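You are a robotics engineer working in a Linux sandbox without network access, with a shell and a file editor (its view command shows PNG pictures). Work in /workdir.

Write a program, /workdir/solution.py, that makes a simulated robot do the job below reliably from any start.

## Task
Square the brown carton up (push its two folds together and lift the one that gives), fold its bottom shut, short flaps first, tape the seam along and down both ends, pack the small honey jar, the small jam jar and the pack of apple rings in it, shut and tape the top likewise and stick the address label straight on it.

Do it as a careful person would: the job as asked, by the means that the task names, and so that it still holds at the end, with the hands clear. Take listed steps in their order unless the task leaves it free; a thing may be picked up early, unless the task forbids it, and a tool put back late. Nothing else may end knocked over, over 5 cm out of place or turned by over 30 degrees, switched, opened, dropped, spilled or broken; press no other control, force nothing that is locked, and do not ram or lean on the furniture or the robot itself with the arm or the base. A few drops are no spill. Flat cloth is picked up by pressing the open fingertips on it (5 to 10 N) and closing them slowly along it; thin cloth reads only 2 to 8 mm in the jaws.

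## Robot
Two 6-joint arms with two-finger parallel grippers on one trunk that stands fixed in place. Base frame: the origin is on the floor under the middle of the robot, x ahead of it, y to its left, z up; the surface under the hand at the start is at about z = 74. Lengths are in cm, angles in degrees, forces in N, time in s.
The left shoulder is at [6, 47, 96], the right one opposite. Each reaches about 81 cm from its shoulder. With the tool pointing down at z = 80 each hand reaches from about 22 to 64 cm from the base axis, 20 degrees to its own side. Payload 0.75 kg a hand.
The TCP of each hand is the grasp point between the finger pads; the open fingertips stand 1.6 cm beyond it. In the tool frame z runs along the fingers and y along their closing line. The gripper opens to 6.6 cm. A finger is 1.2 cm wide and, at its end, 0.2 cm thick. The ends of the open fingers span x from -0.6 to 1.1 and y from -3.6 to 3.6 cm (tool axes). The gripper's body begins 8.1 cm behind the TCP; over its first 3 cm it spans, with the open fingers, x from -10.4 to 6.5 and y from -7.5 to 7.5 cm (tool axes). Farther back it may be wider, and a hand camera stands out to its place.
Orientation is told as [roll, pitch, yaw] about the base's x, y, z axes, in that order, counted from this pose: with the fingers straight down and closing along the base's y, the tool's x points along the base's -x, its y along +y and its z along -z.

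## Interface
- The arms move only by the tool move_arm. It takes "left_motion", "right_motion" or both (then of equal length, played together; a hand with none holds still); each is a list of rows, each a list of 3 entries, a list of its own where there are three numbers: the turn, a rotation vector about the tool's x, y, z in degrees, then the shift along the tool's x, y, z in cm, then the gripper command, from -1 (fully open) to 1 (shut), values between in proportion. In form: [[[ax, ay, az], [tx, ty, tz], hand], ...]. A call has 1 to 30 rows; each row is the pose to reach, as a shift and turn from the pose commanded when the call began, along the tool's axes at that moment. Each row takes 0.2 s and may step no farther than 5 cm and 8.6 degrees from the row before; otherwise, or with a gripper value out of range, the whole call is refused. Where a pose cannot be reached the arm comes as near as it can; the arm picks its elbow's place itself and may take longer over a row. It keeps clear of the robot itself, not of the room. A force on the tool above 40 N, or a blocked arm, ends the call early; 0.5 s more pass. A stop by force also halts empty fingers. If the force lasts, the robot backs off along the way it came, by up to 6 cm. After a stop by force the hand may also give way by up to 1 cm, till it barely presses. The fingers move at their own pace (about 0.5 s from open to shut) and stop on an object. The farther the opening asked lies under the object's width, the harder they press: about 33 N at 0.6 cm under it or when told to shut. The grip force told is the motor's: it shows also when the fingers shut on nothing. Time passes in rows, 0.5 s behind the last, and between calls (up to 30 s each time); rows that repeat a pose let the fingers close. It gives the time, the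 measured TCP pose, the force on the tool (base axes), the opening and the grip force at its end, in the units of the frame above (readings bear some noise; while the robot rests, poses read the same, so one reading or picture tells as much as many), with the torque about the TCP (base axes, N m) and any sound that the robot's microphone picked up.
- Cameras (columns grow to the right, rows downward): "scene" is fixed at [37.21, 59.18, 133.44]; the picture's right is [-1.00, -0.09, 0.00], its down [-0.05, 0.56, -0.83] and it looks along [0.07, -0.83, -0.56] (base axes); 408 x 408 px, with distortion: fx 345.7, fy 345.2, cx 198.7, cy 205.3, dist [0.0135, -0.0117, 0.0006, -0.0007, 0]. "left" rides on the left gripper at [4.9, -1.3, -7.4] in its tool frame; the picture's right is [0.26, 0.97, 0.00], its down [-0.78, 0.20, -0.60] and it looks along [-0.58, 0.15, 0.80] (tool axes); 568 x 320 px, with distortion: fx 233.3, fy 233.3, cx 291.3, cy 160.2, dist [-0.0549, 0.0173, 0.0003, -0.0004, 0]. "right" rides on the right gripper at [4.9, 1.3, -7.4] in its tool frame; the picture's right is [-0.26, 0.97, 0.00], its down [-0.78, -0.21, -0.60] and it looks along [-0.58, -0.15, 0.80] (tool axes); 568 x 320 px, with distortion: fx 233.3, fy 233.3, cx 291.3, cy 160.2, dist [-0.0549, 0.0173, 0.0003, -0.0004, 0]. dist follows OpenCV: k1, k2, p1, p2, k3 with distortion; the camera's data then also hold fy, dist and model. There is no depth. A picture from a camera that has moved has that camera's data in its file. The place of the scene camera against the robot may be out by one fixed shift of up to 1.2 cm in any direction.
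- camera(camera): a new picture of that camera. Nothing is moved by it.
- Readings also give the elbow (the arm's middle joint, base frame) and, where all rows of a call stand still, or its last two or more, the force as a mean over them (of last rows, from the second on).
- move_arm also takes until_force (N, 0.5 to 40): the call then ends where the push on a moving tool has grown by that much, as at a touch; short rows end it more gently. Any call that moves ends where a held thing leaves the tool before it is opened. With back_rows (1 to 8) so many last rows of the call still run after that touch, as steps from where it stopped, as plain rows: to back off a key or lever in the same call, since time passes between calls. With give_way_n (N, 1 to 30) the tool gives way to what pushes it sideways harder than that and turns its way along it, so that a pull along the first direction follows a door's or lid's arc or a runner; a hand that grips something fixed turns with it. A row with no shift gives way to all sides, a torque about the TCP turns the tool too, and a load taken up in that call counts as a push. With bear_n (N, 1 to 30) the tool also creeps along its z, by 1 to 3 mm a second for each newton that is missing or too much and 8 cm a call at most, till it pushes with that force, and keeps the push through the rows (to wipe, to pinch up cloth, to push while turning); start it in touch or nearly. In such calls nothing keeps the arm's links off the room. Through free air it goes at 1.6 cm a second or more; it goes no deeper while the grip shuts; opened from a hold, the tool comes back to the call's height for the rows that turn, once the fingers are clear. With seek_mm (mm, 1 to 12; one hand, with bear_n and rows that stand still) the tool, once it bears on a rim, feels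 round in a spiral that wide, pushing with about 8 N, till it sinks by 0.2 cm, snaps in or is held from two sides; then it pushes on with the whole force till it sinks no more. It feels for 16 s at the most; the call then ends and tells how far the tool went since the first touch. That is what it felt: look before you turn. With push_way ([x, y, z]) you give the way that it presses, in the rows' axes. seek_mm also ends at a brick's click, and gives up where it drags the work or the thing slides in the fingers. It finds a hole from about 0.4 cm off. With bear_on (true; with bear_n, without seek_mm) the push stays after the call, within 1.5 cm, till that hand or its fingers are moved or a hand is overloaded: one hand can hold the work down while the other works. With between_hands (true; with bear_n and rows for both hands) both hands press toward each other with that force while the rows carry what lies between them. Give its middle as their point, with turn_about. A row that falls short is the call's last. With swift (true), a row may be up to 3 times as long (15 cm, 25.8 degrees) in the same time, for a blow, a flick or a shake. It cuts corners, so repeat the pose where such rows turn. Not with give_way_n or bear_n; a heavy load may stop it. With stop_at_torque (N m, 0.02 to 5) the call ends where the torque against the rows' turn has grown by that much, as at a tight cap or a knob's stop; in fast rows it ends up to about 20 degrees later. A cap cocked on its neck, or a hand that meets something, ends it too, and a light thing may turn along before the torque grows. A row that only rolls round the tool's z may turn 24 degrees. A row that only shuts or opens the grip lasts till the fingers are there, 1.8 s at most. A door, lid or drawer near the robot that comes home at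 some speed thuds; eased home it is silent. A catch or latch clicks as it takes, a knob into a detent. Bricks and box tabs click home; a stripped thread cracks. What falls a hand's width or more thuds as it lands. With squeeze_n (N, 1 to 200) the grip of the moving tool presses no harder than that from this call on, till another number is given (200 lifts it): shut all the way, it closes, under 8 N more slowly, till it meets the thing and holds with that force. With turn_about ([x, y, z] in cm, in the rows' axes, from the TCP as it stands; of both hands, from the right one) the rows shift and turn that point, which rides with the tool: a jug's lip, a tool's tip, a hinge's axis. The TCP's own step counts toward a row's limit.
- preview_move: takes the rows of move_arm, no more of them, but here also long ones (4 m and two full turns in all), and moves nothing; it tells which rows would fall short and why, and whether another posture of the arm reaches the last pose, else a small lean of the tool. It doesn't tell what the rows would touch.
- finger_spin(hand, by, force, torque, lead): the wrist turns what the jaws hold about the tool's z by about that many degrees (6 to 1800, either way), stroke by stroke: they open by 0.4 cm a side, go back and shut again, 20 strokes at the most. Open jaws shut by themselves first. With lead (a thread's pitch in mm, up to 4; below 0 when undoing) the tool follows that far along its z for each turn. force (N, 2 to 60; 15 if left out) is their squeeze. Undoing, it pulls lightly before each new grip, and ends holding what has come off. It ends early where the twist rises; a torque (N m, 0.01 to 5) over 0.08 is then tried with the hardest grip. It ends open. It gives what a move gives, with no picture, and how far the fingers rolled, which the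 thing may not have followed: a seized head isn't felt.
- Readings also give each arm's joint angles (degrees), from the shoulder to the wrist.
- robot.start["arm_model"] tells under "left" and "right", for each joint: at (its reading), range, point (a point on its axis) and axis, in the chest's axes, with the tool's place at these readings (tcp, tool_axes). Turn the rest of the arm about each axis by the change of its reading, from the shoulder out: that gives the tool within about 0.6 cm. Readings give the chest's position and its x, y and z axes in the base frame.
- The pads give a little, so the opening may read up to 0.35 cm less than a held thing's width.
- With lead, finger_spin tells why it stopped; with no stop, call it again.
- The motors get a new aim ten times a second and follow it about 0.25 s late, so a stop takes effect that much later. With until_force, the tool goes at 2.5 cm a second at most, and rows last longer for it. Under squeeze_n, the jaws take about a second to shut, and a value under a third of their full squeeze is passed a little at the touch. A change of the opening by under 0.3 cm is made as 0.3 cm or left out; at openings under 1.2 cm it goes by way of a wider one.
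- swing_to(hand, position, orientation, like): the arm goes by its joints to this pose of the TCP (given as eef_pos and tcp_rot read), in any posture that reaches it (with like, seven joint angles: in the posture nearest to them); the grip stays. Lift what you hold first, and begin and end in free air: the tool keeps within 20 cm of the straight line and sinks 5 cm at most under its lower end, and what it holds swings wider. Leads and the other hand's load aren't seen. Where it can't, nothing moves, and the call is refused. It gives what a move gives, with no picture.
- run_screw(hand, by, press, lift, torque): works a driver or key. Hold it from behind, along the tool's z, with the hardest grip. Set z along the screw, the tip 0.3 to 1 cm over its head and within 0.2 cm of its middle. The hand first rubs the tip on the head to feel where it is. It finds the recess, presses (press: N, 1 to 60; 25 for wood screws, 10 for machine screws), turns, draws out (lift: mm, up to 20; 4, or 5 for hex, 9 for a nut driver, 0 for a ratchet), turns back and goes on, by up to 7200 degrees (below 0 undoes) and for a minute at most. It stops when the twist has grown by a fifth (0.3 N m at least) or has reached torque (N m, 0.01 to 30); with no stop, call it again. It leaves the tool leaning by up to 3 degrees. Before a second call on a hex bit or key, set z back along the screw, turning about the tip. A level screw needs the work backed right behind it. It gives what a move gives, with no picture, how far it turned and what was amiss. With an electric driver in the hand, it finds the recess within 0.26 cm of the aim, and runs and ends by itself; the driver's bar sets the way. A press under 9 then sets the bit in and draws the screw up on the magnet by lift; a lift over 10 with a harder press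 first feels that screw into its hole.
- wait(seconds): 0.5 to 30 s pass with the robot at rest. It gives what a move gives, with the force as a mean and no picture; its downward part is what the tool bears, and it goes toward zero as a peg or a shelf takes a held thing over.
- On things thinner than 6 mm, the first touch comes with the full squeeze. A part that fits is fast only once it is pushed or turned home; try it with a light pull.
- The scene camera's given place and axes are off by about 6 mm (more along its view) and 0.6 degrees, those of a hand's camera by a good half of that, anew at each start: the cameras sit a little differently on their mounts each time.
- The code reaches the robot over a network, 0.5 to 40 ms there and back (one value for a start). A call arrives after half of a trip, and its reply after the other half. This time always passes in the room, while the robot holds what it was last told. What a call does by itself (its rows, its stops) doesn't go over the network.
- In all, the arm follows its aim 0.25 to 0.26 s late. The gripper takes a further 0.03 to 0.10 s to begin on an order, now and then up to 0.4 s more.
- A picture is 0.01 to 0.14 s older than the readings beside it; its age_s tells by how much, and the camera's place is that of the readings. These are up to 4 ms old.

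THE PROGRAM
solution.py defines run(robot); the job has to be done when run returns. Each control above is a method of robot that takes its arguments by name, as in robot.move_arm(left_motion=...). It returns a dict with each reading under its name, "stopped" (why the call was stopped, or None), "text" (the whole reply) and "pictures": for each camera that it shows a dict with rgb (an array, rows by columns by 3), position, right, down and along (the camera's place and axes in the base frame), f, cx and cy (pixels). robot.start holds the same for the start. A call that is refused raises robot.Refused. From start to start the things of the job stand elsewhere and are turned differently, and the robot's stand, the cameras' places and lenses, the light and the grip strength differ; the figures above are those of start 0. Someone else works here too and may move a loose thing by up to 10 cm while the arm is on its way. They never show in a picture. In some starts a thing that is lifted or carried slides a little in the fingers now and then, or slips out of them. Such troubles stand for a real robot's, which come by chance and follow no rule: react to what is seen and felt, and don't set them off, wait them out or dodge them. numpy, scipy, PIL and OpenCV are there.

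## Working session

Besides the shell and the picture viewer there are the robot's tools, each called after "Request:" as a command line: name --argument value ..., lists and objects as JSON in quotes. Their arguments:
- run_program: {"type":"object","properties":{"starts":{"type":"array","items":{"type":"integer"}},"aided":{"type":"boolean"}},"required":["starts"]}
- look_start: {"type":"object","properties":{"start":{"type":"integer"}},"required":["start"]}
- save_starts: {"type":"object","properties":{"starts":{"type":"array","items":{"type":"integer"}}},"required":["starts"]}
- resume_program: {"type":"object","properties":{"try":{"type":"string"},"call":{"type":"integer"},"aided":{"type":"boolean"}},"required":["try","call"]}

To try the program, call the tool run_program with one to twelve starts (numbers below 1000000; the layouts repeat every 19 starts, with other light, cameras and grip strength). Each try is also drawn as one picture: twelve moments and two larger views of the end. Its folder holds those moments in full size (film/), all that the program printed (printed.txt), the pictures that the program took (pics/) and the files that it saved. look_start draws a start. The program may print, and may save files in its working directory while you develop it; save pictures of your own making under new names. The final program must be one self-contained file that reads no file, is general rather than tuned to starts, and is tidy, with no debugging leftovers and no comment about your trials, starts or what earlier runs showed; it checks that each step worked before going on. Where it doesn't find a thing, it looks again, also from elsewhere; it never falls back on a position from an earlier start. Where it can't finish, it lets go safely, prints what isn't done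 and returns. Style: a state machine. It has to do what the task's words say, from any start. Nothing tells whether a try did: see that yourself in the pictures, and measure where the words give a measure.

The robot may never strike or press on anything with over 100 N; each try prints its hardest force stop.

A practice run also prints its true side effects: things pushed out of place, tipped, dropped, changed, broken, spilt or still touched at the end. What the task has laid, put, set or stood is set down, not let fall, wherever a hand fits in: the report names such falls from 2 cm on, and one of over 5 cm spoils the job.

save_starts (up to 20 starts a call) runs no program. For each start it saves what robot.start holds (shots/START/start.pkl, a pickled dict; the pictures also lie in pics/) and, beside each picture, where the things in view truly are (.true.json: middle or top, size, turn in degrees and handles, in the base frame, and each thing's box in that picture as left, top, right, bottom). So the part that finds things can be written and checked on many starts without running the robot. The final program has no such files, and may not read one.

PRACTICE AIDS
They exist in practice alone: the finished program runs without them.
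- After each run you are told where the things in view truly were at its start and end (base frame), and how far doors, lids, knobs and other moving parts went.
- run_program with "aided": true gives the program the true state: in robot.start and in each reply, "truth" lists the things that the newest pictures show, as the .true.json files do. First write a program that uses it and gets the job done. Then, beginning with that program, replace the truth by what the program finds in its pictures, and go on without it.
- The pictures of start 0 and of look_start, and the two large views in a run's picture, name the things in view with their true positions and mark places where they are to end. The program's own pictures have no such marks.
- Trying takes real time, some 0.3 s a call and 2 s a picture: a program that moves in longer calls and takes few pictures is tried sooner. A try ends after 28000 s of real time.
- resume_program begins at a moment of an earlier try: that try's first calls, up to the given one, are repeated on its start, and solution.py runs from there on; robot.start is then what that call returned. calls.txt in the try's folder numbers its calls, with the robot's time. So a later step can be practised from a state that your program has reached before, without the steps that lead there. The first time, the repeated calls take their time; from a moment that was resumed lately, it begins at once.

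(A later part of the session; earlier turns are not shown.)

View /workdir/view/a.png

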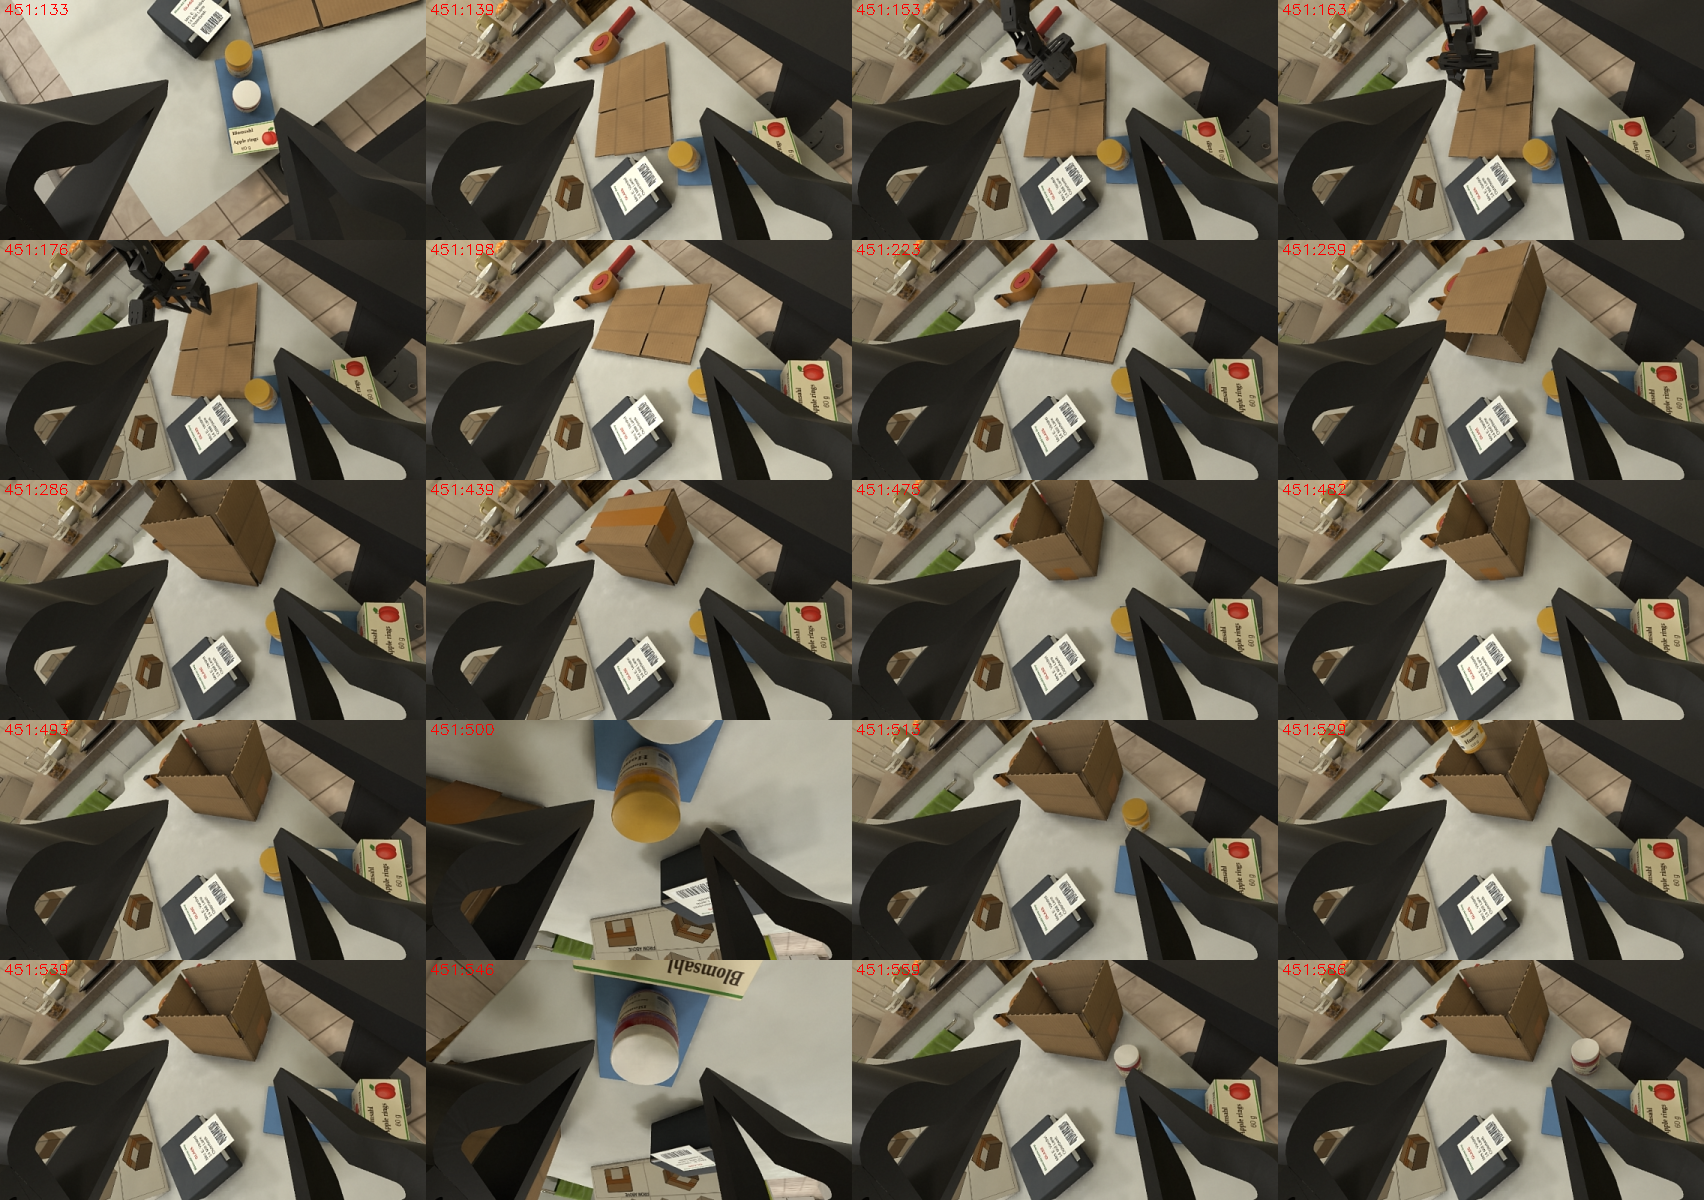

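```bash
cd /workdir && cmp solution.py dev/final_090.py && echo same && wc solution.py
```

```text
same
  2517  16509 131316 solution.py
```

```bash
cd /workdir && grep -n "def put_in" -A95 dev/src/g_job.py
```

```text
980:    def put_in(self):
981-        """Stand the chosen thing in the carton with the right hand."""
982-        thing = self.good
983-        good, F, arm = self.slot(thing), self.frame, self.arms["right"]
984-        M, _ = self.best_grasp("right", thing, self.places[thing.name], good.lean, self.around(thing))
985-        inside = F @ packed_grasp(good)
986-        above = F @ grasp(vec(good.u / 2, good.w / 2, 9.5 + good.height), good.yaw + 90, good.lean, 2.2)
987-
988-        def lifted(M):
989-            return [about(M[:3, 3] + height * Z, np.cross(M[:3, 3] - arm.shoulder, Z), tilt) @ shifted(M, height * Z) for height, tilt in ((6, 0), (19, 18))]
990-
991-        M = self.pick("right", thing, M, lifted(M) + arm.glide_way(lifted(M)[-1], above) + [inside])
992-        self.rig.go("right", lifted(M), 1.5 * Z)
993-        self.check_grip("right")
994-        self.rig.glide("right", above)
995-        self.confirm_carton()
996-        self.rig.go("right", [blend(shifted(above, -12 * Z), shifted(inside, 6 * Z), 0.7), shifted(inside, 2 * Z)], step=1.5)
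997-        self.rig.go("right", shifted(inside, -0.3 * Z), 0, step=0.5)
998-        self.check_grip("right")
999-        self.note_packed(thing, packed_foot(good._replace(tilt=0)))
1000-        self.release("right", arm.gap + 1.2)
1001-        self.rig.go("right", [backed(inside, 4), backed(inside, 15)], step=1.5)
1002-        self.park("right")
1003-        return "assess"
1004-
1005-    # ------------------------------------------------------------ labelling
1006-
1007-    def take_label(self):
1008-        """Pinch the label's free end and draw it off the feeder."""
1009-        self.find_things([FEEDER], "left")
1010-        L = planar(*self.places[FEEDER.name]) @ pose(7.5 * Z, rz(90))
1011-        M, N, back = L @ LABEL_PINCH, self.frame @ LABEL_SPOT @ LABEL_PINCH, -L[:3, 0]
1012-        self.travel("left", [shifted(M, 5 * back + 2 * Z), M, shifted(N, 8 * Z), N])
1013-        self.rig.go("left", shifted(M, 4 * back), jaws=3, hold=1)
1014-        self.rig.go("left", M, step=0.7, hold=1)
1015-        self.rig.go("left", jaws=0, hold=6)
1016-        self.rig.go("left", [shifted(M, 4 * back + Z), shifted(M, 9 * back + 2 * Z)], step=0.5)
1017-        self.rig.go("left", shifted(M, 9 * back + 12 * Z))
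1018-        self.rig.glide("left", shifted(N, 9 * Z))
1019-        return "stick_label"
1020-
1021-    def see_label(self):
1022-        """How the label has shifted and turned between the left fingertips."""
1023-        pinch = self.arms["left"].tool @ inverse(LABEL_PINCH) @ pose(-3.3 * X)
1024-        seat, _, support = fit(LABEL, lambda seat: [pinch @ pose((*seat[:2], 0), rz(seat[2]) @ ry(seat[3])) @ pose(3.3 * X)], (0, 0, 0, 30),
1025-                               (0.7, 0.7, 6, 8), self.pictures, reaches=(9, 6, 4, 3, 3))
1026-        return pose(-3.3 * X) @ planar(*seat[:3], 0) @ pose(3.3 * X) if supported(support) else np.eye(4)
1027-
1028-    def stick_label(self):
1029-        """Lay the label on the top, far end first, and press it down."""
1030-        self.find_carton()
1031-        target = self.frame @ LABEL_SPOT
1032-        N, ahead = target @ inverse(self.see_label()) @ LABEL_PINCH, target[:3, 0]
1033-        self.rig.go("left", [shifted(N, height * Z + ahead * (8.1 - np.sqrt(8.1 ** 2 - min(height, 3.5) ** 2))) for height in (6, 4, 2.5, 1.2, 0.3)], step=0.5)
1034-        self.travel("right", [target @ label_press(1, 5), target @ label_press(-4, 0)])
1035-        self.rig.go("right", target @ label_press(1, 1), jaws=3, hold=1)
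1036-        self.dab(target, [3.8, 2.2, 0.6])
1037-        self.rig.go("left", jaws=1.5, hold=2)
1038-        self.rig.go("left", shifted(N, 0.3 * Z - 4 * ahead), step=0.5)
1039-        self.rig.go("left", shifted(N, 8 * Z - 9 * ahead))
1040-        self.park("left")
1041-        self.dab(target, [-1, -2.5, -4])
1042-        self.withdraw("right")
1043-        self.park("right")
1044-        return "check_label"
1045-
1046-    def dab(self, target, spots):
1047-        """Press the right fingertips on some spots of the label, and leave them on the last."""
1048-        stages = [stage for x in spots for stage in ((x, 1, 0), (x, 0, 0), (x, 0, 6), (x, 0, 6), (x, 0, 0), (x, 1, 0))][:-2]
1049-        M = self.arms["right"].goal
1050-        self.rig.go("right", [shifted(M, Z)] + [target @ label_press(x, height) for x, height, _ in stages], [0 * Z] + [-push * Z for *_, push in stages], step=0.8)
1051-
1052-    def check_label(self):
1053-        self.find_carton()
1054-        place, _, support = fit(LABEL, lambda place: [self.frame @ LABEL_SPOT @ planar(*place, 0)], (0, 0, 0), (2, 2, 8), self.pictures)
1055-        if not supported(support):
1056-            raise Trouble("the label is not on the carton")
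1057-        print(f"The label lies {abs(place[2]):.0f} degrees off the seam's direction.")
1058-        self.labelled = True
1059-        return "assess"
1060-
1061-
1062-def run(robot):
1063-    Job(robot).run()
```

```bash
cd /workdir && sed -n 735,980p dev/src/g_job.py
```

```text
        self.rig.go("right", backed(way[-1], 9))
        self.park("right")

    def turn_round(self):
        self.slide_carton(self.spot)
        return "assess"

    # ------------------------------------------------------------ packing

    def best_grasp(self, hand, thing, place, lean, solids):
        """The best pose in which a hand takes a thing that stands at a place, and the room that it leaves."""
        top, outward = vec(*place[:2], place[3] + PACKING[thing.name].height), heading(place[:2] - self.arms[hand].shoulder[:2])

        def taking(yaw):
            return grasp(top, yaw, lean, 3 if hand == "left" else 2.2)

        yaw, room = best_of(place[2] + vec(0, 180) if thing is PACK else range(-180, 180, 15), lambda yaw: abs(wrap(yaw - outward)) / 900,
                            lambda yaw: [self.room(hand, [taking(yaw), backed(taking(yaw), 4)], solids)], 1.5)
        return taking(yaw), room

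    def around(self, *things):
        return self.solids(things) + self.carton_solids()

    def choose_good(self):
        """Choose the first of the goods that the right hand reaches or is handed with ease, or else the easiest.

        A carton that leaves too little room for handing them over is moved aside, if possible while it is empty.
        """
        def rooms(option):
            thing, state = option
            if state == "put_in":
                yield self.best_grasp("right", thing, self.places[thing.name], self.slot(thing).lean, self.around(thing))[1]
            else:
                yield self.relay(thing)[-1] - 0.3

        options = [(thing, state) for thing in GOODS if thing.name not in [*self.packed, *self.astray] for state in ("put_in", "hand_over")]
        (self.good, state), room = best_of(options, lambda option: 0, rooms, 0.6)
        if room < -0.3 or not self.packed and self.relay(PACK, GOODS)[-1] < 0.8:
            spot, room_there = self.work_spot(RIM_ON_BOTTOM, self.spot[1] - 3)
            if room_there > 1:
                self.spot = spot
                return "turn_round"
        if room < -0.3:
            raise Trouble("there is no room to take the goods")
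        return state

    def pick(self, hand, thing, M, onward):
        """Grip one of the goods in a pose that is corrected from close by."""
        good = PACKING[thing.name]
        self.travel(hand, [backed(M, 9), M] + onward)
        self.rig.go(hand, backed(M, 4.5), step=1.5)
        M = self.close_look(thing, hand) @ M
        self.rig.go(hand, [backed(M, 4), M], step=1)
        if self.miss(hand)[2] > 1.3:
            raise Trouble(f"the {hand} hand is held up on its way to the {thing.name}")
        self.grip(hand, thing.name, good.squeeze, good.width - 0.8, good.width + 0.6)
        return M

    def free_spots(self, thing, xs, ys, yaws, gone=()):
        """Places at which a thing stands wholly on the board or wholly beside it."""
        board, outline = inverse(planar(*self.places[BOARD.name])), np.vstack([part.points[::4] for part in thing.parts])
        solids, spots = self.around(thing, BOARD, *gone), []
        for place in grid(xs, ys, yaws):
            points = apply(planar(*place), outline)
            beyond = (abs(apply(board, points)[:, :2]) - (5, 10)).max(1)
            if beyond.max() < 0.5 or beyond.min() > 0.8:
                spots.append((np.r_[place, thing.foot if beyond.max() < 0.5 else TABLE], min(points[:, 0].min() - self.near_edge - 0.5, clearance(points, solids))))
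        return spots

    def relay(self, thing, gone=()):
        """How the left hand best moves a thing into the right hand's reach: the spot, both poses, and the room left."""
        good, solids = self.slot(thing), self.around(thing, *gone)
        picks = {lean: self.best_grasp("left", thing, self.places[thing.name], lean, solids) for lean in (0, -12, 12, -24, 24, -34, 34)}
        spots = self.free_spots(thing, np.arange(29.5, 48, 1.5), np.arange(-14, 12, 1.5), range(-90, 90, 20) if thing is PACK else [0], gone)

        def placing(spot):
            return max(((lean, *self.best_grasp("left", thing, spot, lean, solids)) for lean in picks if picks[lean][1] > 0),
                       key=lambda option: min(option[2], picks[option[0]][1]) - abs(option[0]) / 100, default=(0, None, -9))

        def rooms(option):
            spot, room = option
            yield room
            yield self.best_grasp("right", thing, spot, good.lean, solids)[1] - 0.1
            lean, _, room = placing(spot)
            yield min(room, picks[lean][1])

        (spot, _), room = best_of(spots, lambda option: np.hypot(option[0][0] - 34, option[0][1]) / 40, rooms, 1.3)
        lean, N, _ = placing(spot)
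        return spot, picks[lean][0], N, room

    def arch(self, hand, M, N):
        """The way on which a hand carries a thing from over one pose to over another, high enough to clear the other goods."""
        way = self.arms[hand].glide_way(shifted(M, 9 * Z), shifted(N, 9 * Z))
        sag = min(M[2, 3], N[2, 3]) + 8.5 - min(W[2, 3] for W in way)
        return self.arms[hand].glide_way(shifted(way[0], sag * Z), shifted(way[-1], sag * Z)) if sag > 0 else way

    def carry_over(self, hand, thing, M, N):
        """Take a thing in one pose of a hand and set it down in another. Returns the first as it was corrected."""
        M = self.pick(hand, thing, M, self.arch(hand, M, N) + [N])
        way = self.arch(hand, M, N)
        self.rig.go(hand, way[0], 1.5 * Z)
        self.check_grip(hand)
        self.rig.glide(hand, way[-1])
        self.rig.go(hand, shifted(N, 1.5 * Z))
        self.rig.go(hand, shifted(N, -0.3 * Z), 0, step=0.5)
        self.check_grip(hand)
        self.release(hand, OPEN)
        self.rig.go(hand, shifted(N, 9 * Z))
        return M

    def hand_over(self):
        """Bring the chosen thing, with the left hand, to where the right hand reaches it."""
        thing = self.good
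        spot, M, N, _ = self.relay(thing)
        turn = heading((N @ inverse(self.carry_over("left", thing, M, N)))[:3, 0])
        self.places[thing.name] = np.r_[spot[:2], wrap(self.places[thing.name][2] + turn), spot[3]]
        self.park("left")
        return "assess"

    def find_good(self):
        """Look for one of the goods that has gone astray. It may have fallen into the carton, or stand or lie on the table."""
        thing = self.good = next(thing for thing in GOODS if thing.name in self.astray)
        kinds, hand = [thing, TOPPLED[thing]], HANDS[int(self.places[thing.name][1] < -5)]
        pictures = self.views("right", vec(*self.carton[:2], 78), 4, (36, 44), scatter=3, slant=8)
        self.park("right")
        kind, place, found = self.best_kind(kinds, zone_round(self.carton, 9), pictures)
        if found and self.in_carton(place):
            self.note_packed(kind, inverse(self.frame) @ kind.model(place)[0])
            self.disturbed = True
        else:
            kind = self.find_fallen(kinds, hand)
            self.park(hand)
            if kind is not thing:
                return "stand_jar"
        self.astray.discard(thing.name)
        self.lost.discard(thing.name)
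        return "assess"

    def jar_solids(self):
        """What a hand at the lying jar has to stay clear of. The other goods topple easily and get a wide berth."""
        others = [solid for thing in GOODS if thing is not self.good and thing.name in self.places for solid in thing.solids(self.places[thing.name])]
        return self.around(self.good) + [TABLE_TOP] + [(M, half, radius + 2 * (self.visits["make_way"] < 5)) for M, half, radius in others]

    def jar_picks(self, lying, leans):
        """The best few ways to take the jar that lies at a pose: the hand, its pose in the jar's frame, and the room."""
        solids, picks = self.jar_solids(), []
        for hand, lean, camera in itertools.product(HANDS, leans, (1, -1)):
            grips = [jar_grip(lean, camera, roll) for roll in (0, -15, 15)]
            H, room = best_of(grips, lambda H: abs(H[1, 2]),
                              lambda H: [self.room(hand, [backed(lying @ H, back) for back in (0, 3, 6, 9)] + [shifted(lying @ H, 9 * Z)], solids)], 1)
            if room > -0.6:
                picks.append((hand, H, room + 0.6))
        return sorted(picks, key=lambda pick: -pick[2])[:4]

    def jar_move(self, lying, picks, ends):
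        """Of some picks and some poses for the jar to end in, the pair with most room, if that will do."""
        solids = self.jar_solids()

        def rooms(option):
            (hand, H, room), end = option
            yield room
            room = self.room(hand, [shifted(end @ H, height * Z) for height in (0, 3, 6, 9)], solids) + 0.6
            yield room
            if room > 0:
                yield self.room(hand, self.arch(hand, lying @ H, end @ H), solids)

        option, room = best_of(itertools.product(picks, ends), lambda option: np.linalg.norm(option[1][:2, 3] - (lying[:2, 3] + (36, 0)) / 2) / 30, rooms, 1)
        return option if room > 0 else None

    def stand_jar(self):
        """Take a jar that lies on its side and stand it where it can be taken again. One that is hemmed in is first laid in the open."""
        jar, toppled = self.good, TOPPLED[self.good]
        if jar is PACK:
            raise Trouble("the pack of apple rings lies on its face, too wide for the jaws")
        spots = self.free_spots(jar, np.arange(30, 58, 3), np.arange(-50, 25, 3), [0])
        later = self.solids([jar]) + [carton_solid(standing_carton(np.r_[self.spot, self.carton[3:]]))]

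        def handy(spot):
            return any(self.best_grasp(hand, jar, spot, lean, later)[1] > 0.5 for hand, lean in (("right", PACKING[jar.name].lean), ("left", 0), ("left", 24)))

        upright = [planar(*spot) @ pose(R=rz(yaw)) for spot, room in spots if room > 1 and handy(spot) for yaw in range(0, 360, 30)]

        def standing_up(lying):
            return self.jar_move(lying, self.jar_picks(lying, (45, 55, 63)), upright)

        lying = toppled.model(self.places[jar.name])[0]
        move = standing_up(lying)
        if move is None:
            picks, clear = self.jar_picks(lying, range(60, 136, 15)), sorted((-room, *spot) for spot, room in spots if room > 3 and spot[3] == TABLE)
            moves = (self.jar_move(lying, picks, toppled.model((x, y, yaw))[:1]) for _, x, y, *_ in clear[:30] for yaw in range(0, 360, 45))
            move = next((move for move in moves if move and standing_up(move[1])), None)
        if move is None:
            return "make_way"
        (hand, H, _), end = move
        self.carry_over(hand, toppled, lying @ H, end @ H)
        self.places[jar.name] = np.r_[end[:2, 3], 0, TABLE]
        self.park(hand)
        return "find_good"

    def make_way(self):
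        """Give room to a jar that cannot be taken where it lies: pack the other goods first, then slide the carton away from it."""
        if set(PACKING) - {*self.packed, *self.astray} and self.visits["make_way"] < 6:
            return "choose_good"
        outline, solids = carton_points(carton_model(self.carton)), self.solids([self.good])
        jar = TOPPLED[self.good].solids(self.places[self.good.name])

        def rooms(shift):
            yield self.carton[0] + shift[0] - self.near_edge - 5
            yield (clearance(outline + shift, jar) - 3) / 4
            yield clearance(outline + shift / 3, jar) - clearance(outline, jar) + 2
            yield min(clearance(outline + share * shift, solids) for share in (0.4, 0.7, 1)) + 1
            yield self.room("right", [self.flap_grip(self.carton[:3] + shift)], solids)

        shift, room = best_of(grid(range(-6, 17, 2), range(-16, 17, 2), [0]), lambda shift: np.linalg.norm(shift) / 50, rooms, 2)
        if room < 0 or not shift.any():
            raise Trouble(f"there is no room to stand the {self.good.name} up")
        self.slide_carton(self.carton[:3] + shift)
        return "assess"

    def note_packed(self, thing, M):
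        """Note that a thing is in the carton, at a pose in the carton's frame."""
        self.contents += [(M @ pose(middle), vec(*half), radius) for middle, half, radius in thing.shapes]
        self.packed.append(thing.name)
        del self.places[thing.name]

    def slot(self, thing):
        """How a thing goes into the carton: as planned, or else beside what has fallen in."""
        good, F = PACKING[thing.name], self.frame
        if not self.disturbed:
            return good
        outline = np.vstack([part.points[::2] for part in thing.parts])
        solids = [panel for panel in carton_panels(carton_model(self.carton)) if panel[0][2, 3] > TABLE + 2]
        solids += [(F @ M, half, radius) for M, half, radius in self.contents]

        def rooms(option):
            yield clearance(apply(F @ packed_foot(option), outline), solids)
            yield self.room("right", [F @ packed_grasp(option)], solids, good.width + 1.2) + 0.5

        options = [good] + [good._replace(u=u, w=w, yaw=yaw, lean=lean, tilt=tilt) for u, w, yaw in grid(range(-7, 8), range(-4, 5), (-8, 0, 8))
                            for lean in (-4, 4, 12) for tilt in (-10, 0, 10)]
        option, room = best_of(options, lambda option: np.hypot(option.u - good.u, option.w - good.w) / 40, rooms, 0.5)
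        if room < -0.3:
            raise Trouble(f"there is no room in the carton for the {thing.name}")
        return option

    def put_in(self):
```

```bash
cd /workdir && ls runs 2>/dev/null | tail -3; ls -d */ | head -30; cat dev/ulib.py | head -60
```

```text
090_start449
090_start450
090_start451
dev/
pics/
runs/
shots/
start0/
view/
"""U('083_start307'): the pictures of an unaided FINAL run, calibrated as the program would (wrist postures guessed as it chooses them)"""
exec(open('/workdir/dev/vlib.py').read())
ST0=pickle.load(open('/workdir/shots/0/start.pkl','rb'))
class U:
    Refused=KeyError
    def __init__(s,run,calib=True):
        s.dir='/workdir/runs/%s/pics/'%run; s.run=run
        s.files={}
        for f in glob.glob(s.dir+'*.png'):
            n,e=os.path.basename(f)[:-4].split('_')
            if int(n): s.files[int(n)]=e
        s.start=dict(ST0); s.job=job=Job(s); job.rig.wait=lambda t:None
        s.n=1; job.choose_perches(job.eyes.take('scene')); s.read={}; s.perch={}
        for n in sorted(s.files):
            h=s.files[n]
            if h=='scene': continue
            a=job.arms[h]; M=camera_pose(s.data(n,False))@inverse(job.eyes.mount[h])
            try: q=a.posture([M])
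            except Trouble: q=a.solve(M,a.q)
            s.read[n]=a.reading=q
        s.ns=sorted(s.files)
        if calib:
            f='/workdir/runs/%s/calib.pkl'%run
            ns=s.ns[1:21]; P=[s.pic(n) for n in ns]
            if not os.path.exists(f):
                place=next(p for p in (job.find_flat([p]) for p in P[:3]) if p is not None)
                place,sup=job.eyes.calibrate(CARTON,lying_carton,place,P); pickle.dump((place,sup,job.eyes.errors),open(f,'wb'))
            s.place,s.sup,job.eyes.errors=pickle.load(open(f,'rb')); job.carton=job.before=np.r_[s.place,2]
    def data(s,n,rgb=True):
        b=s.dir+'%03d_%s'%(n,s.files[n]); d=json.load(open(b+'.json')) if os.path.exists(b+'.json') else json.load(open(s.dir+'000_scene.json'))
        if rgb: d['rgb']=cv2.imread(b+'.png')[...,::-1]
        return d
    def camera(s,camera): return dict(pictures={camera:s.data(s.n)})
    def pic(s,n,flip=False):
        s.n=n; h=s.files[n]
        if h!='scene': s.job.arms[h].reading=Arm.flipped(s.read[n]) if flip else s.read[n]
        p=s.job.eyes.take(h); p.n=n; return p
    def pics(s,a,b): return [s.pic(n) for n in s.ns if a<=n<=b]
```

```bash
cd /workdir && sed -n 1,330p dev/src/g_job.py
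```

```text
# ---------------------------------------------------------------- the job

FLAT = grid(np.linspace(-17, 17, 18), np.linspace(-12, 12, 13), [0.5])
GUN_ASIDE = -50  # the y at which the tape gun is out of the flat carton's way
STEPS = ("the carton is not squared up", "its bottom is not taped shut", "the goods are not all packed", "its top is not taped shut",
         "the label is not stuck on", "the tape gun is not back in its place")
MOST_VISITS = collections.defaultdict(lambda: 10, assess=110, recover=16, align=24, choose_good=30, hand_over=12, put_in=12, take_stock=16,
                                      fold_short=14, fetch_gun=12, find_good=16, stand_jar=12, survey=4)


class Job(Bench):
    """The state machine. Each state is a method that returns the name of the next one."""

    def __init__(self, robot):
        super().__init__(robot)
        self.visits = collections.Counter()
        self.spot = None  # where the standing carton is worked on
        self.gun_home = None
        self.barred = []  # places at which the gun could not be laid down
        self.gun_held = gun_in_hand(HANGING)
        self.gun_fallen = False
        self.gun_kind = GUN  # how it lies then
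        self.strips = 0  # laid on the side that is up
        self.fresh_tape = False  # whether the last of them is still to be checked
        self.taped = 0  # sides
        self.labelled = False
        self.good = None  # the one that is being packed
        self.packed = []
        self.disturbed = False  # whether one of these has fallen in
        self.doubts = collections.Counter()  # how often each thing has seemed to be gone

    def run(self):
        state = "survey"
        while state != "done":
            state = self.step(state)

    def step(self, state):
        self.visits[state] += 1
        if self.visits[state] > MOST_VISITS[state]:
            print(f"{state}: tried too often")
            return "give_up"
        try:
            return getattr(self, state)()
        except Exception as trouble:
            print(f"{state}: {trouble}")
            return "recover"

    def assess(self):
        """Look at the carton and choose the step that it needs next."""
        if self.carton is None:
            return "survey"
        if self.labelled:
            return "fetch_gun" if self.gun_fallen else "done"
        if self.gun_home is None or self.lost - self.astray:
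            return "take_stock"
        self.find_carton()
        if self.astray:
            return "find_good"
        if self.fresh_tape:
            return "check_tape"
        if self.gun_fallen and self.taped < 2:
            return "fetch_gun"
        needed = [FEEDER, *GOODS] + [GUN] * (self.taped < 2)
        self.lost = {thing.name for thing in needed if thing.name in self.places and self.doubts[thing.name] < 3 and self.gone(thing)}
        if self.lost:
            self.doubts.update(self.lost)
            return "take_stock"
        if self.lying:
            return "stand_up" if self.carton[3] > 82 else "align"
        upright = on_bottom(self.carton)
        if self.taped > upright:
            return "take_label" if upright else "turn_over"
        packing = upright and len(self.packed) < len(GOODS)
        leeway = vec(1.5, 1.5, 5) * (1 if packing or self.wrist_room(self.frame) < 3 else 1.7)
        if self.carton[NEAR_LONG] < 25 and np.any(abs(self.carton[:3] - self.spot) > leeway):
            return "turn_round"
        if packing:
            return "choose_good"
        if self.carton[SHORTS].min() < 35:
            return "fold_short"
        if self.carton[FAR_LONG] < 25:
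            return "fold_far_long"
        return "fold_near_long" if self.carton[NEAR_LONG] < 25 else "press_shut"

    def recover(self):
        """After a setback: put back what is still held, and draw both hands away."""
        for hand, hold in list(self.holds.items()):
            if not self.holding(hand):
                if hold.what in self.places:
                    self.places[hold.what] = np.r_[self.arms[hand].tool[:2, 3], self.places[hold.what][2:]]
                self.gun_fallen |= hold.what == GUN.name
                self.astray |= {hold.what} & set(PACKING)
                self.barred = []
                del self.holds[hand]
            elif hold.what == GUN.name:
                return "return_gun"
            else:
                self.put_back(hand)
        for hand in HANDS:
            self.withdraw(hand)
        if self.perches:
            self.park(*HANDS)
        return "assess"

    def put_back(self, hand):
        """Set what a hand holds down where the hand took it."""
        M, here = self.holds[hand].pose, self.arms[hand].tool
        if distance(here, M)[0] > 3:
            height = max(here[2, 3], M[2, 3] + 8, 102 if self.holds[hand].what in PACKING else 0)
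            self.rig.go(hand, shifted(here, Z * (height - here[2, 3])), 0)
            self.rig.glide(hand, shifted(M, Z * (height - M[2, 3])))
            self.rig.go(hand, shifted(M, 2 * Z))
        self.rig.go(hand, M, 0, step=0.5)
        self.release(hand, self.arms[hand].gap + 3)

    def give_up(self):
        """Let go of everything as gently as can be, and tell what is not done."""
        for hand in HANDS * 3:
            with contextlib.suppress(Trouble):
                if self.holding(hand) and self.holds[hand].what == GUN.name:
                    self.lay_gun_down()
                elif self.holding(hand):
                    self.put_back(hand)
        for hand in HANDS:
            with contextlib.suppress(Trouble):
                if hand in self.holds:
                    self.release(hand, OPEN)
                self.withdraw(hand)
        done = (self.carton is not None and not self.lying, self.taped > 0, len(self.packed) == len(GOODS), self.taped > 1,
                self.labelled, not self.gun_fallen)
        print("Not finished:", "; ".join(step for step, is_done in zip(STEPS, done) if not is_done))
        return "done"

    # ------------------------------------------------------------ taking stock

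    def survey(self):
        """Learn from views of the flat carton what the arms and cameras are off by."""
        self.choose_perches(self.eyes.take("scene"))
        self.park(*HANDS)
        pictures = self.look()
        if self.visits["survey"] > 1:
            pictures = self.views("right", WORK_ZONE, 3, scatter=10)
        place = next((place for place in (self.find_flat([picture]) for picture in pictures) if place is not None), None)
        if place is None:
            raise Trouble("the carton is not found")
        for hand in HANDS:
            pictures += self.views(hand, vec(*place[:2], TABLE), 8)
            self.park(hand)
        pictures.append(self.eyes.take("scene"))
        place, support = self.eyes.calibrate(CARTON, lying_carton, place, pictures)
        if not supported(support) or not supported(support[-1:]):
            raise Trouble("the views of the carton do not agree")
        self.near_edge = table_edge(pictures, X, np.arange(18, 38, 0.25), np.arange(-50, 26, 2))
        self.right_edge = table_edge(pictures, Y, np.arange(-95, -58, 0.25), self.near_edge + np.arange(3, 22, 0.5))
        self.carton = self.before = np.r_[place, 2]
        return "take_stock"

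    def take_stock(self):
        """Find the things that have not been seen yet or are no longer at their places."""
        at_home = self.gun_home is None or np.array_equal(self.gun_home, self.places[GUN.name])
        for hand, things in (("right", [GUN]), ("left", [FEEDER, BOARD, PACK, HONEY, JAM])):
            wanted = [thing for thing in things if thing.name in self.lost - self.astray or thing.name not in [*self.places, *self.packed]]
            if wanted:
                self.find_things(wanted, hand)
        if at_home:
            self.gun_home = self.places[GUN.name]
        return "assess"

    # ------------------------------------------------------------ squaring the carton up

    def squaring_choices(self, C):
        """For the carton lying at C: the room for the right hand, then the best lean of the left one and the best slide."""
        solids = self.solids()
        yield self.room("right", [C @ fold_lift(2), backed(C @ fold_lift(2, 1), 4)], solids, HALF_OPEN), 0
        room, lean = max((min(self.room("left", [C @ fold_stop(2, lean, slide) for slide in (0, -0.7)], solids, HALF_OPEN), 2)
                          - abs(lean - 20) / 40, lean) for lean in (15, 20, 25))
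        yield room, lean
        overbent = apply(C, carton_points(lying_carton((0, 0, 0, 135))))
        yield max((min(self.room("left", [C @ fold_stop(corner, lean, slide * ramp(corner, 45, 85)) for corner in (55, 70, 85, 95)], solids, HALF_OPEN),
                       self.room("right", [C @ fold_lift(corner, slide * ramp(corner, 45, 85)) for corner in (15, 30, 70, 135)], solids, HALF_OPEN),
                       clearance(overbent + slide * C[:3, 0], solids), self.best_pinch(C @ pose((slide - 7, 0, 0)))[0], 2) - slide / 40,
                   slide) for slide in (0, 4, 8, 12))

    def best_pinch(self, T):
        """The room and the way for taking the tube that lies at T by a flap."""
        ways = [[T @ M for M in flap_pinch(turn)] for turn in (0, 15, 30)]
        return max(((min(self.room("right", way, self.solids(), 5.3), 2), way) for way in ways), key=lambda option: option[0])

    def align(self):
        """Slide the flat carton to where both hands have room at its folds."""
        if self.carton[3] > 12 or self.visits["align"] > 5 + 3 * self.visits["square"]:
            return "square"
        C, here, solids = self.frame, self.carton[:3], self.solids()
        columns = [(M, half + 30 * Z, radius) for M, half, radius in solids]
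        now = min(clearance(apply(C, FLAT), columns), 0.8)

        def apart(places):
            return 2.5 + 5 * (clearance(np.vstack([apply(planar(*place), FLAT) for place in places]), columns) - now)

        def track(place):
            tracks = ([here + (place - here) * s + bulge * 4 * s * (1 - s) for s in np.linspace(0, 1, 7)] for bulge in grid([0, -3, 3], [0, -2, 2], [0]))
            return max(tracks, key=lambda places: min(apart(places), 2))

        def rooms(place):
            yield apply(planar(*place), grid([-19, 19], [-2, 2], [0]))[:, 0].min() - max(self.near_edge - 2, 26)
            yield apart([place])
            yield from (room for room, _ in self.squaring_choices(planar(*place)))
            yield apart(track(place))

        places = [here] + [place for place in grid(np.arange(36, 55, 1.5), np.arange(-32, -4, 1.5), range(-120, -29, 6))
                           if np.any(abs(place - here) > (1, 1, 6))]
        target, room = best_of(places, lambda place: 0.02 * np.linalg.norm((place - here) * (1, 1, 0.3)) + 0.7 * (place is not here), rooms, 2)
        if room < 0.8 and self.places[GUN.name][1] > GUN_ASIDE - 5:
            return "clear_gun"
        if target is here:
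            return "square"
        contact = apply(C, (2, 0, 2 * CARD))
        ahead, moves = unit((contact - self.arms["right"].shoulder) * (1, 1, 0)), [planar(*place) @ inverse(C) for place in track(target)]
        options = [tip(contact + 0.6 * sin(lean) * Z, leaning(lean, ahead, -ahead)) for lean in (0, 12, 24)]
        M = max(options, key=lambda M: min(self.room("right", [M, moves[-1] @ M], solids), 2))
        way = [D @ M for D in moves]
        self.approach("right", [backed(M, 9)] + way)
        self.rig.go("right", backed(M, 1.5))
        self.rig.go("right", M, -14 * Z, step=0.5)
        for _ in range(3):
            pull = way[-1][:3, 3] - way[0][:3, 3]
            self.rig.go("right", way, -14 * Z + 5 * pull / max(np.linalg.norm(pull), 3), step=1, turn=3, hold=1)
            self.carton = np.r_[target, 2]
            self.find_carton()
            M = way[-1]
            way = [M, planar(*target) @ inverse(self.frame) @ M]
            if np.all(abs(self.carton[:3] - target) < (0.7, 0.7, 2.5)) or self.room("right", way[1:], solids) < 0:
                break
        self.rig.go("right", [backed(M, 1), backed(M, 9)], 0)
        self.park("right")
        return "assess"

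    def clear_gun(self):
        """Slide the tape gun aside, out of the carton's way."""
        M = self.grip_gun()
        shift = min(GUN_ASIDE - self.places[GUN.name][1], -7) * Y
        self.rig.go("right", [shifted(M, 0.2 * Z), shifted(M, shift + 0.2 * Z), shifted(M, shift)], step=1, squeeze_n=200)
        self.places[GUN.name] = self.places[GUN.name] + np.r_[shift, 0]
        self.release("right", 4.6)
        self.rig.go("right", shifted(M, shift + 10 * Z))
        self.park("right")
        return "assess"

    def square(self):
        """Push the folds together and lift the right one, with the left hand as a stop."""
        C, start = self.frame, self.carton[3] if self.carton[3] > 8 else 2
        u = C[:3, 0]
        _, lean, slide = (choice for _, choice in self.squaring_choices(C))
        ready = {"left": C @ fold_stop(start, lean, -0.9), "right": C @ fold_lift(start, 1.2)}
        self.travel("left", [backed(ready["left"], 12), ready["left"], C @ fold_stop(85, lean, slide)])
        self.approach("right", [backed(ready["right"], 12), ready["right"], C @ fold_lift(45), C @ fold_lift(138, slide)])
        self.rig.move({hand: (shifted(backed(M, 0.5), Z), 0, HALF_OPEN) for hand, M in ready.items()})
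        self.rig.move({hand: (M, -2 * Z, None) for hand, M in ready.items()}, step=0.5, hold=1, insist=True)
        self.rig.move({"left": (C @ fold_stop(start, lean, 0.1), 2 * u - 2 * Z, None), "right": (C @ fold_lift(start), -5 * u - Z, None)},
                      step=0.4, hold=1, insist=True)
        self.arms["left"].settle()

        def push(corner):
            return np.interp(corner, [8, 17, 24, 32, 45, 75], [19 + 2 * min(self.visits["square"], 4), 15, 11, 8, 6, 4])

        def lift(corners, stops=None, slides=0):
            self.rig.move({"left": (stops, [push(corner) * u / 2 - 2 * Z * (stops is None) for corner in corners], None),
                           "right": ([C @ fold_lift(*stage) for stage in np.broadcast(corners, slides)],
                                     [-push(corner) * u - 5 * Z * ramp(corner, 30, 85) for corner in corners], None)}, step=0.4, hold=1, insist=True)
            if abs(self.miss("right") @ u) > 2.5:
                raise Trouble("the carton does not open")

        lift([start])
        C = shifted(C, u * np.clip(self.miss("right") @ u, -2, 1))
        for corners in ((5, 8, 12), (17, 24, 32, 45)):
            if corners[-1] > start:
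                lift([corner for corner in corners if corner > start])
        self.carton[3] = max(start, 45)
        self.confirm_carton(3)
        corners = np.linspace(max(start, 45), 85, 5)
        slides = np.linspace(0, slide, 5)
        stay = self.arms["left"].goal @ inverse(fold_stop(start, lean))
        lift(corners, [stay @ fold_stop(corner, lean, shift) for corner, shift in zip(corners, slides)], slides)
        self.carton += np.r_[slide * u[:2], 0, 85 - self.carton[3]]
        self.confirm_carton(3)
        return "overbend"

    def overbend(self):
        """Bend the tube over so far that it springs back square."""
        C = self.arms["right"].goal @ inverse(fold_lift(85))
        M, u = self.arms["left"].goal @ inverse(fold_stop(85)) @ fold_stop(95), C[:3, 0]
        self.rig.move({"left": (M, u, None), "right": (C @ fold_lift(95), -3 * u - 8 * Z, None)}, step=0.5, turn=3, insist=True)
        self.carton[3] = 95
        self.rig.wait(4)
        self.rig.go("left", backed(M, 3), 0, step=0.5, insist=True)
        self.rig.go("left", [shifted(backed(M, 4), 12 * Z), shifted(backed(M, 8), 22 * Z)], insist=True)
        self.confirm_carton(3)
        self.rig.go("right", [C @ fold_lift(corner) for corner in (105, 112, 122, 132, 139)], -2 * u - 8 * Z, step=0.5, insist=True)
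        self.rig.wait(5)
        back = [shifted(C @ fold_lift(corner), u + Z) for corner in (135, 120, 105, 90)]
        self.rig.go("right", back + [backed(C @ fold_lift(85), 12)], 0, step=1.5)
        self.carton[3] = 88
        self.park(*HANDS)
        return "assess"

    def wrist_room(self, F):
        """With the carton's rim at F, how far the taping hand stays from the counter."""
        poses = [F @ gun_at(*stage[:3]) @ inverse(self.gun_held) for stage in TO_WALL + UP_WALL]
        return clearance(np.vstack([apply(M, hand_points()) for M in poses]), self.counter())

    def work_spot(self, rim, leftmost=-8):
        """Where the carton, with its rim at this height, is best folded and taped: x, y and yaw."""
        emptied = GOODS if rim == RIM_ON_BOTTOM else ()
        beside_gun = self.solids((GUN, *emptied))
        solids = beside_gun + GUN.solids(self.gun_home)
        guns = [gun_at(*stage[:3]) for stage in TO_WALL[1:] + UP_WALL[1:] + DOWN_WALL[-2:] + CUT[-1:] + AWAY]
        outline = carton_points(standing_carton(vec(0, 0, 0, rim, 90, 0, 0, 0, 0))) - rim * Z

        def rooms(place):
            F = planar(*place, rim)
            yield place[0] - self.near_edge - 6
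            yield clearance(apply(F, outline), self.solids() + solids) - 1
            yield self.wrist_room(F) - 2.5
            yield self.room("right", [F @ G @ inverse(self.gun_held) for G in guns], beside_gun, 2.3)
            yield clearance(np.vstack([apply(F @ G, GUN_POINTS) for G in guns]), beside_gun)
            yield self.room("left", [F @ M for M in (long_ramp(1, 0), long_ramp(1, 82), longs_hold(45)[0], longs_hold(90)[0], side_hold(0.6))], solids)
            yield self.room("right", [F @ M for M in (short_hook(1, 0), short_hook(-1, 0), short_hook(-1, 104), long_ramp(-1, 0), long_ramp(-1, 82))], solids)
            if rim == RIM_ON_FLAPS:
                yield min(self.room(hand, [F @ pose((0, 0, -6)) @ corner_grip(end, 40, away) for away in (0, 4)], solids)
                          for hand, end in zip(HANDS, (-1, 1)))
```

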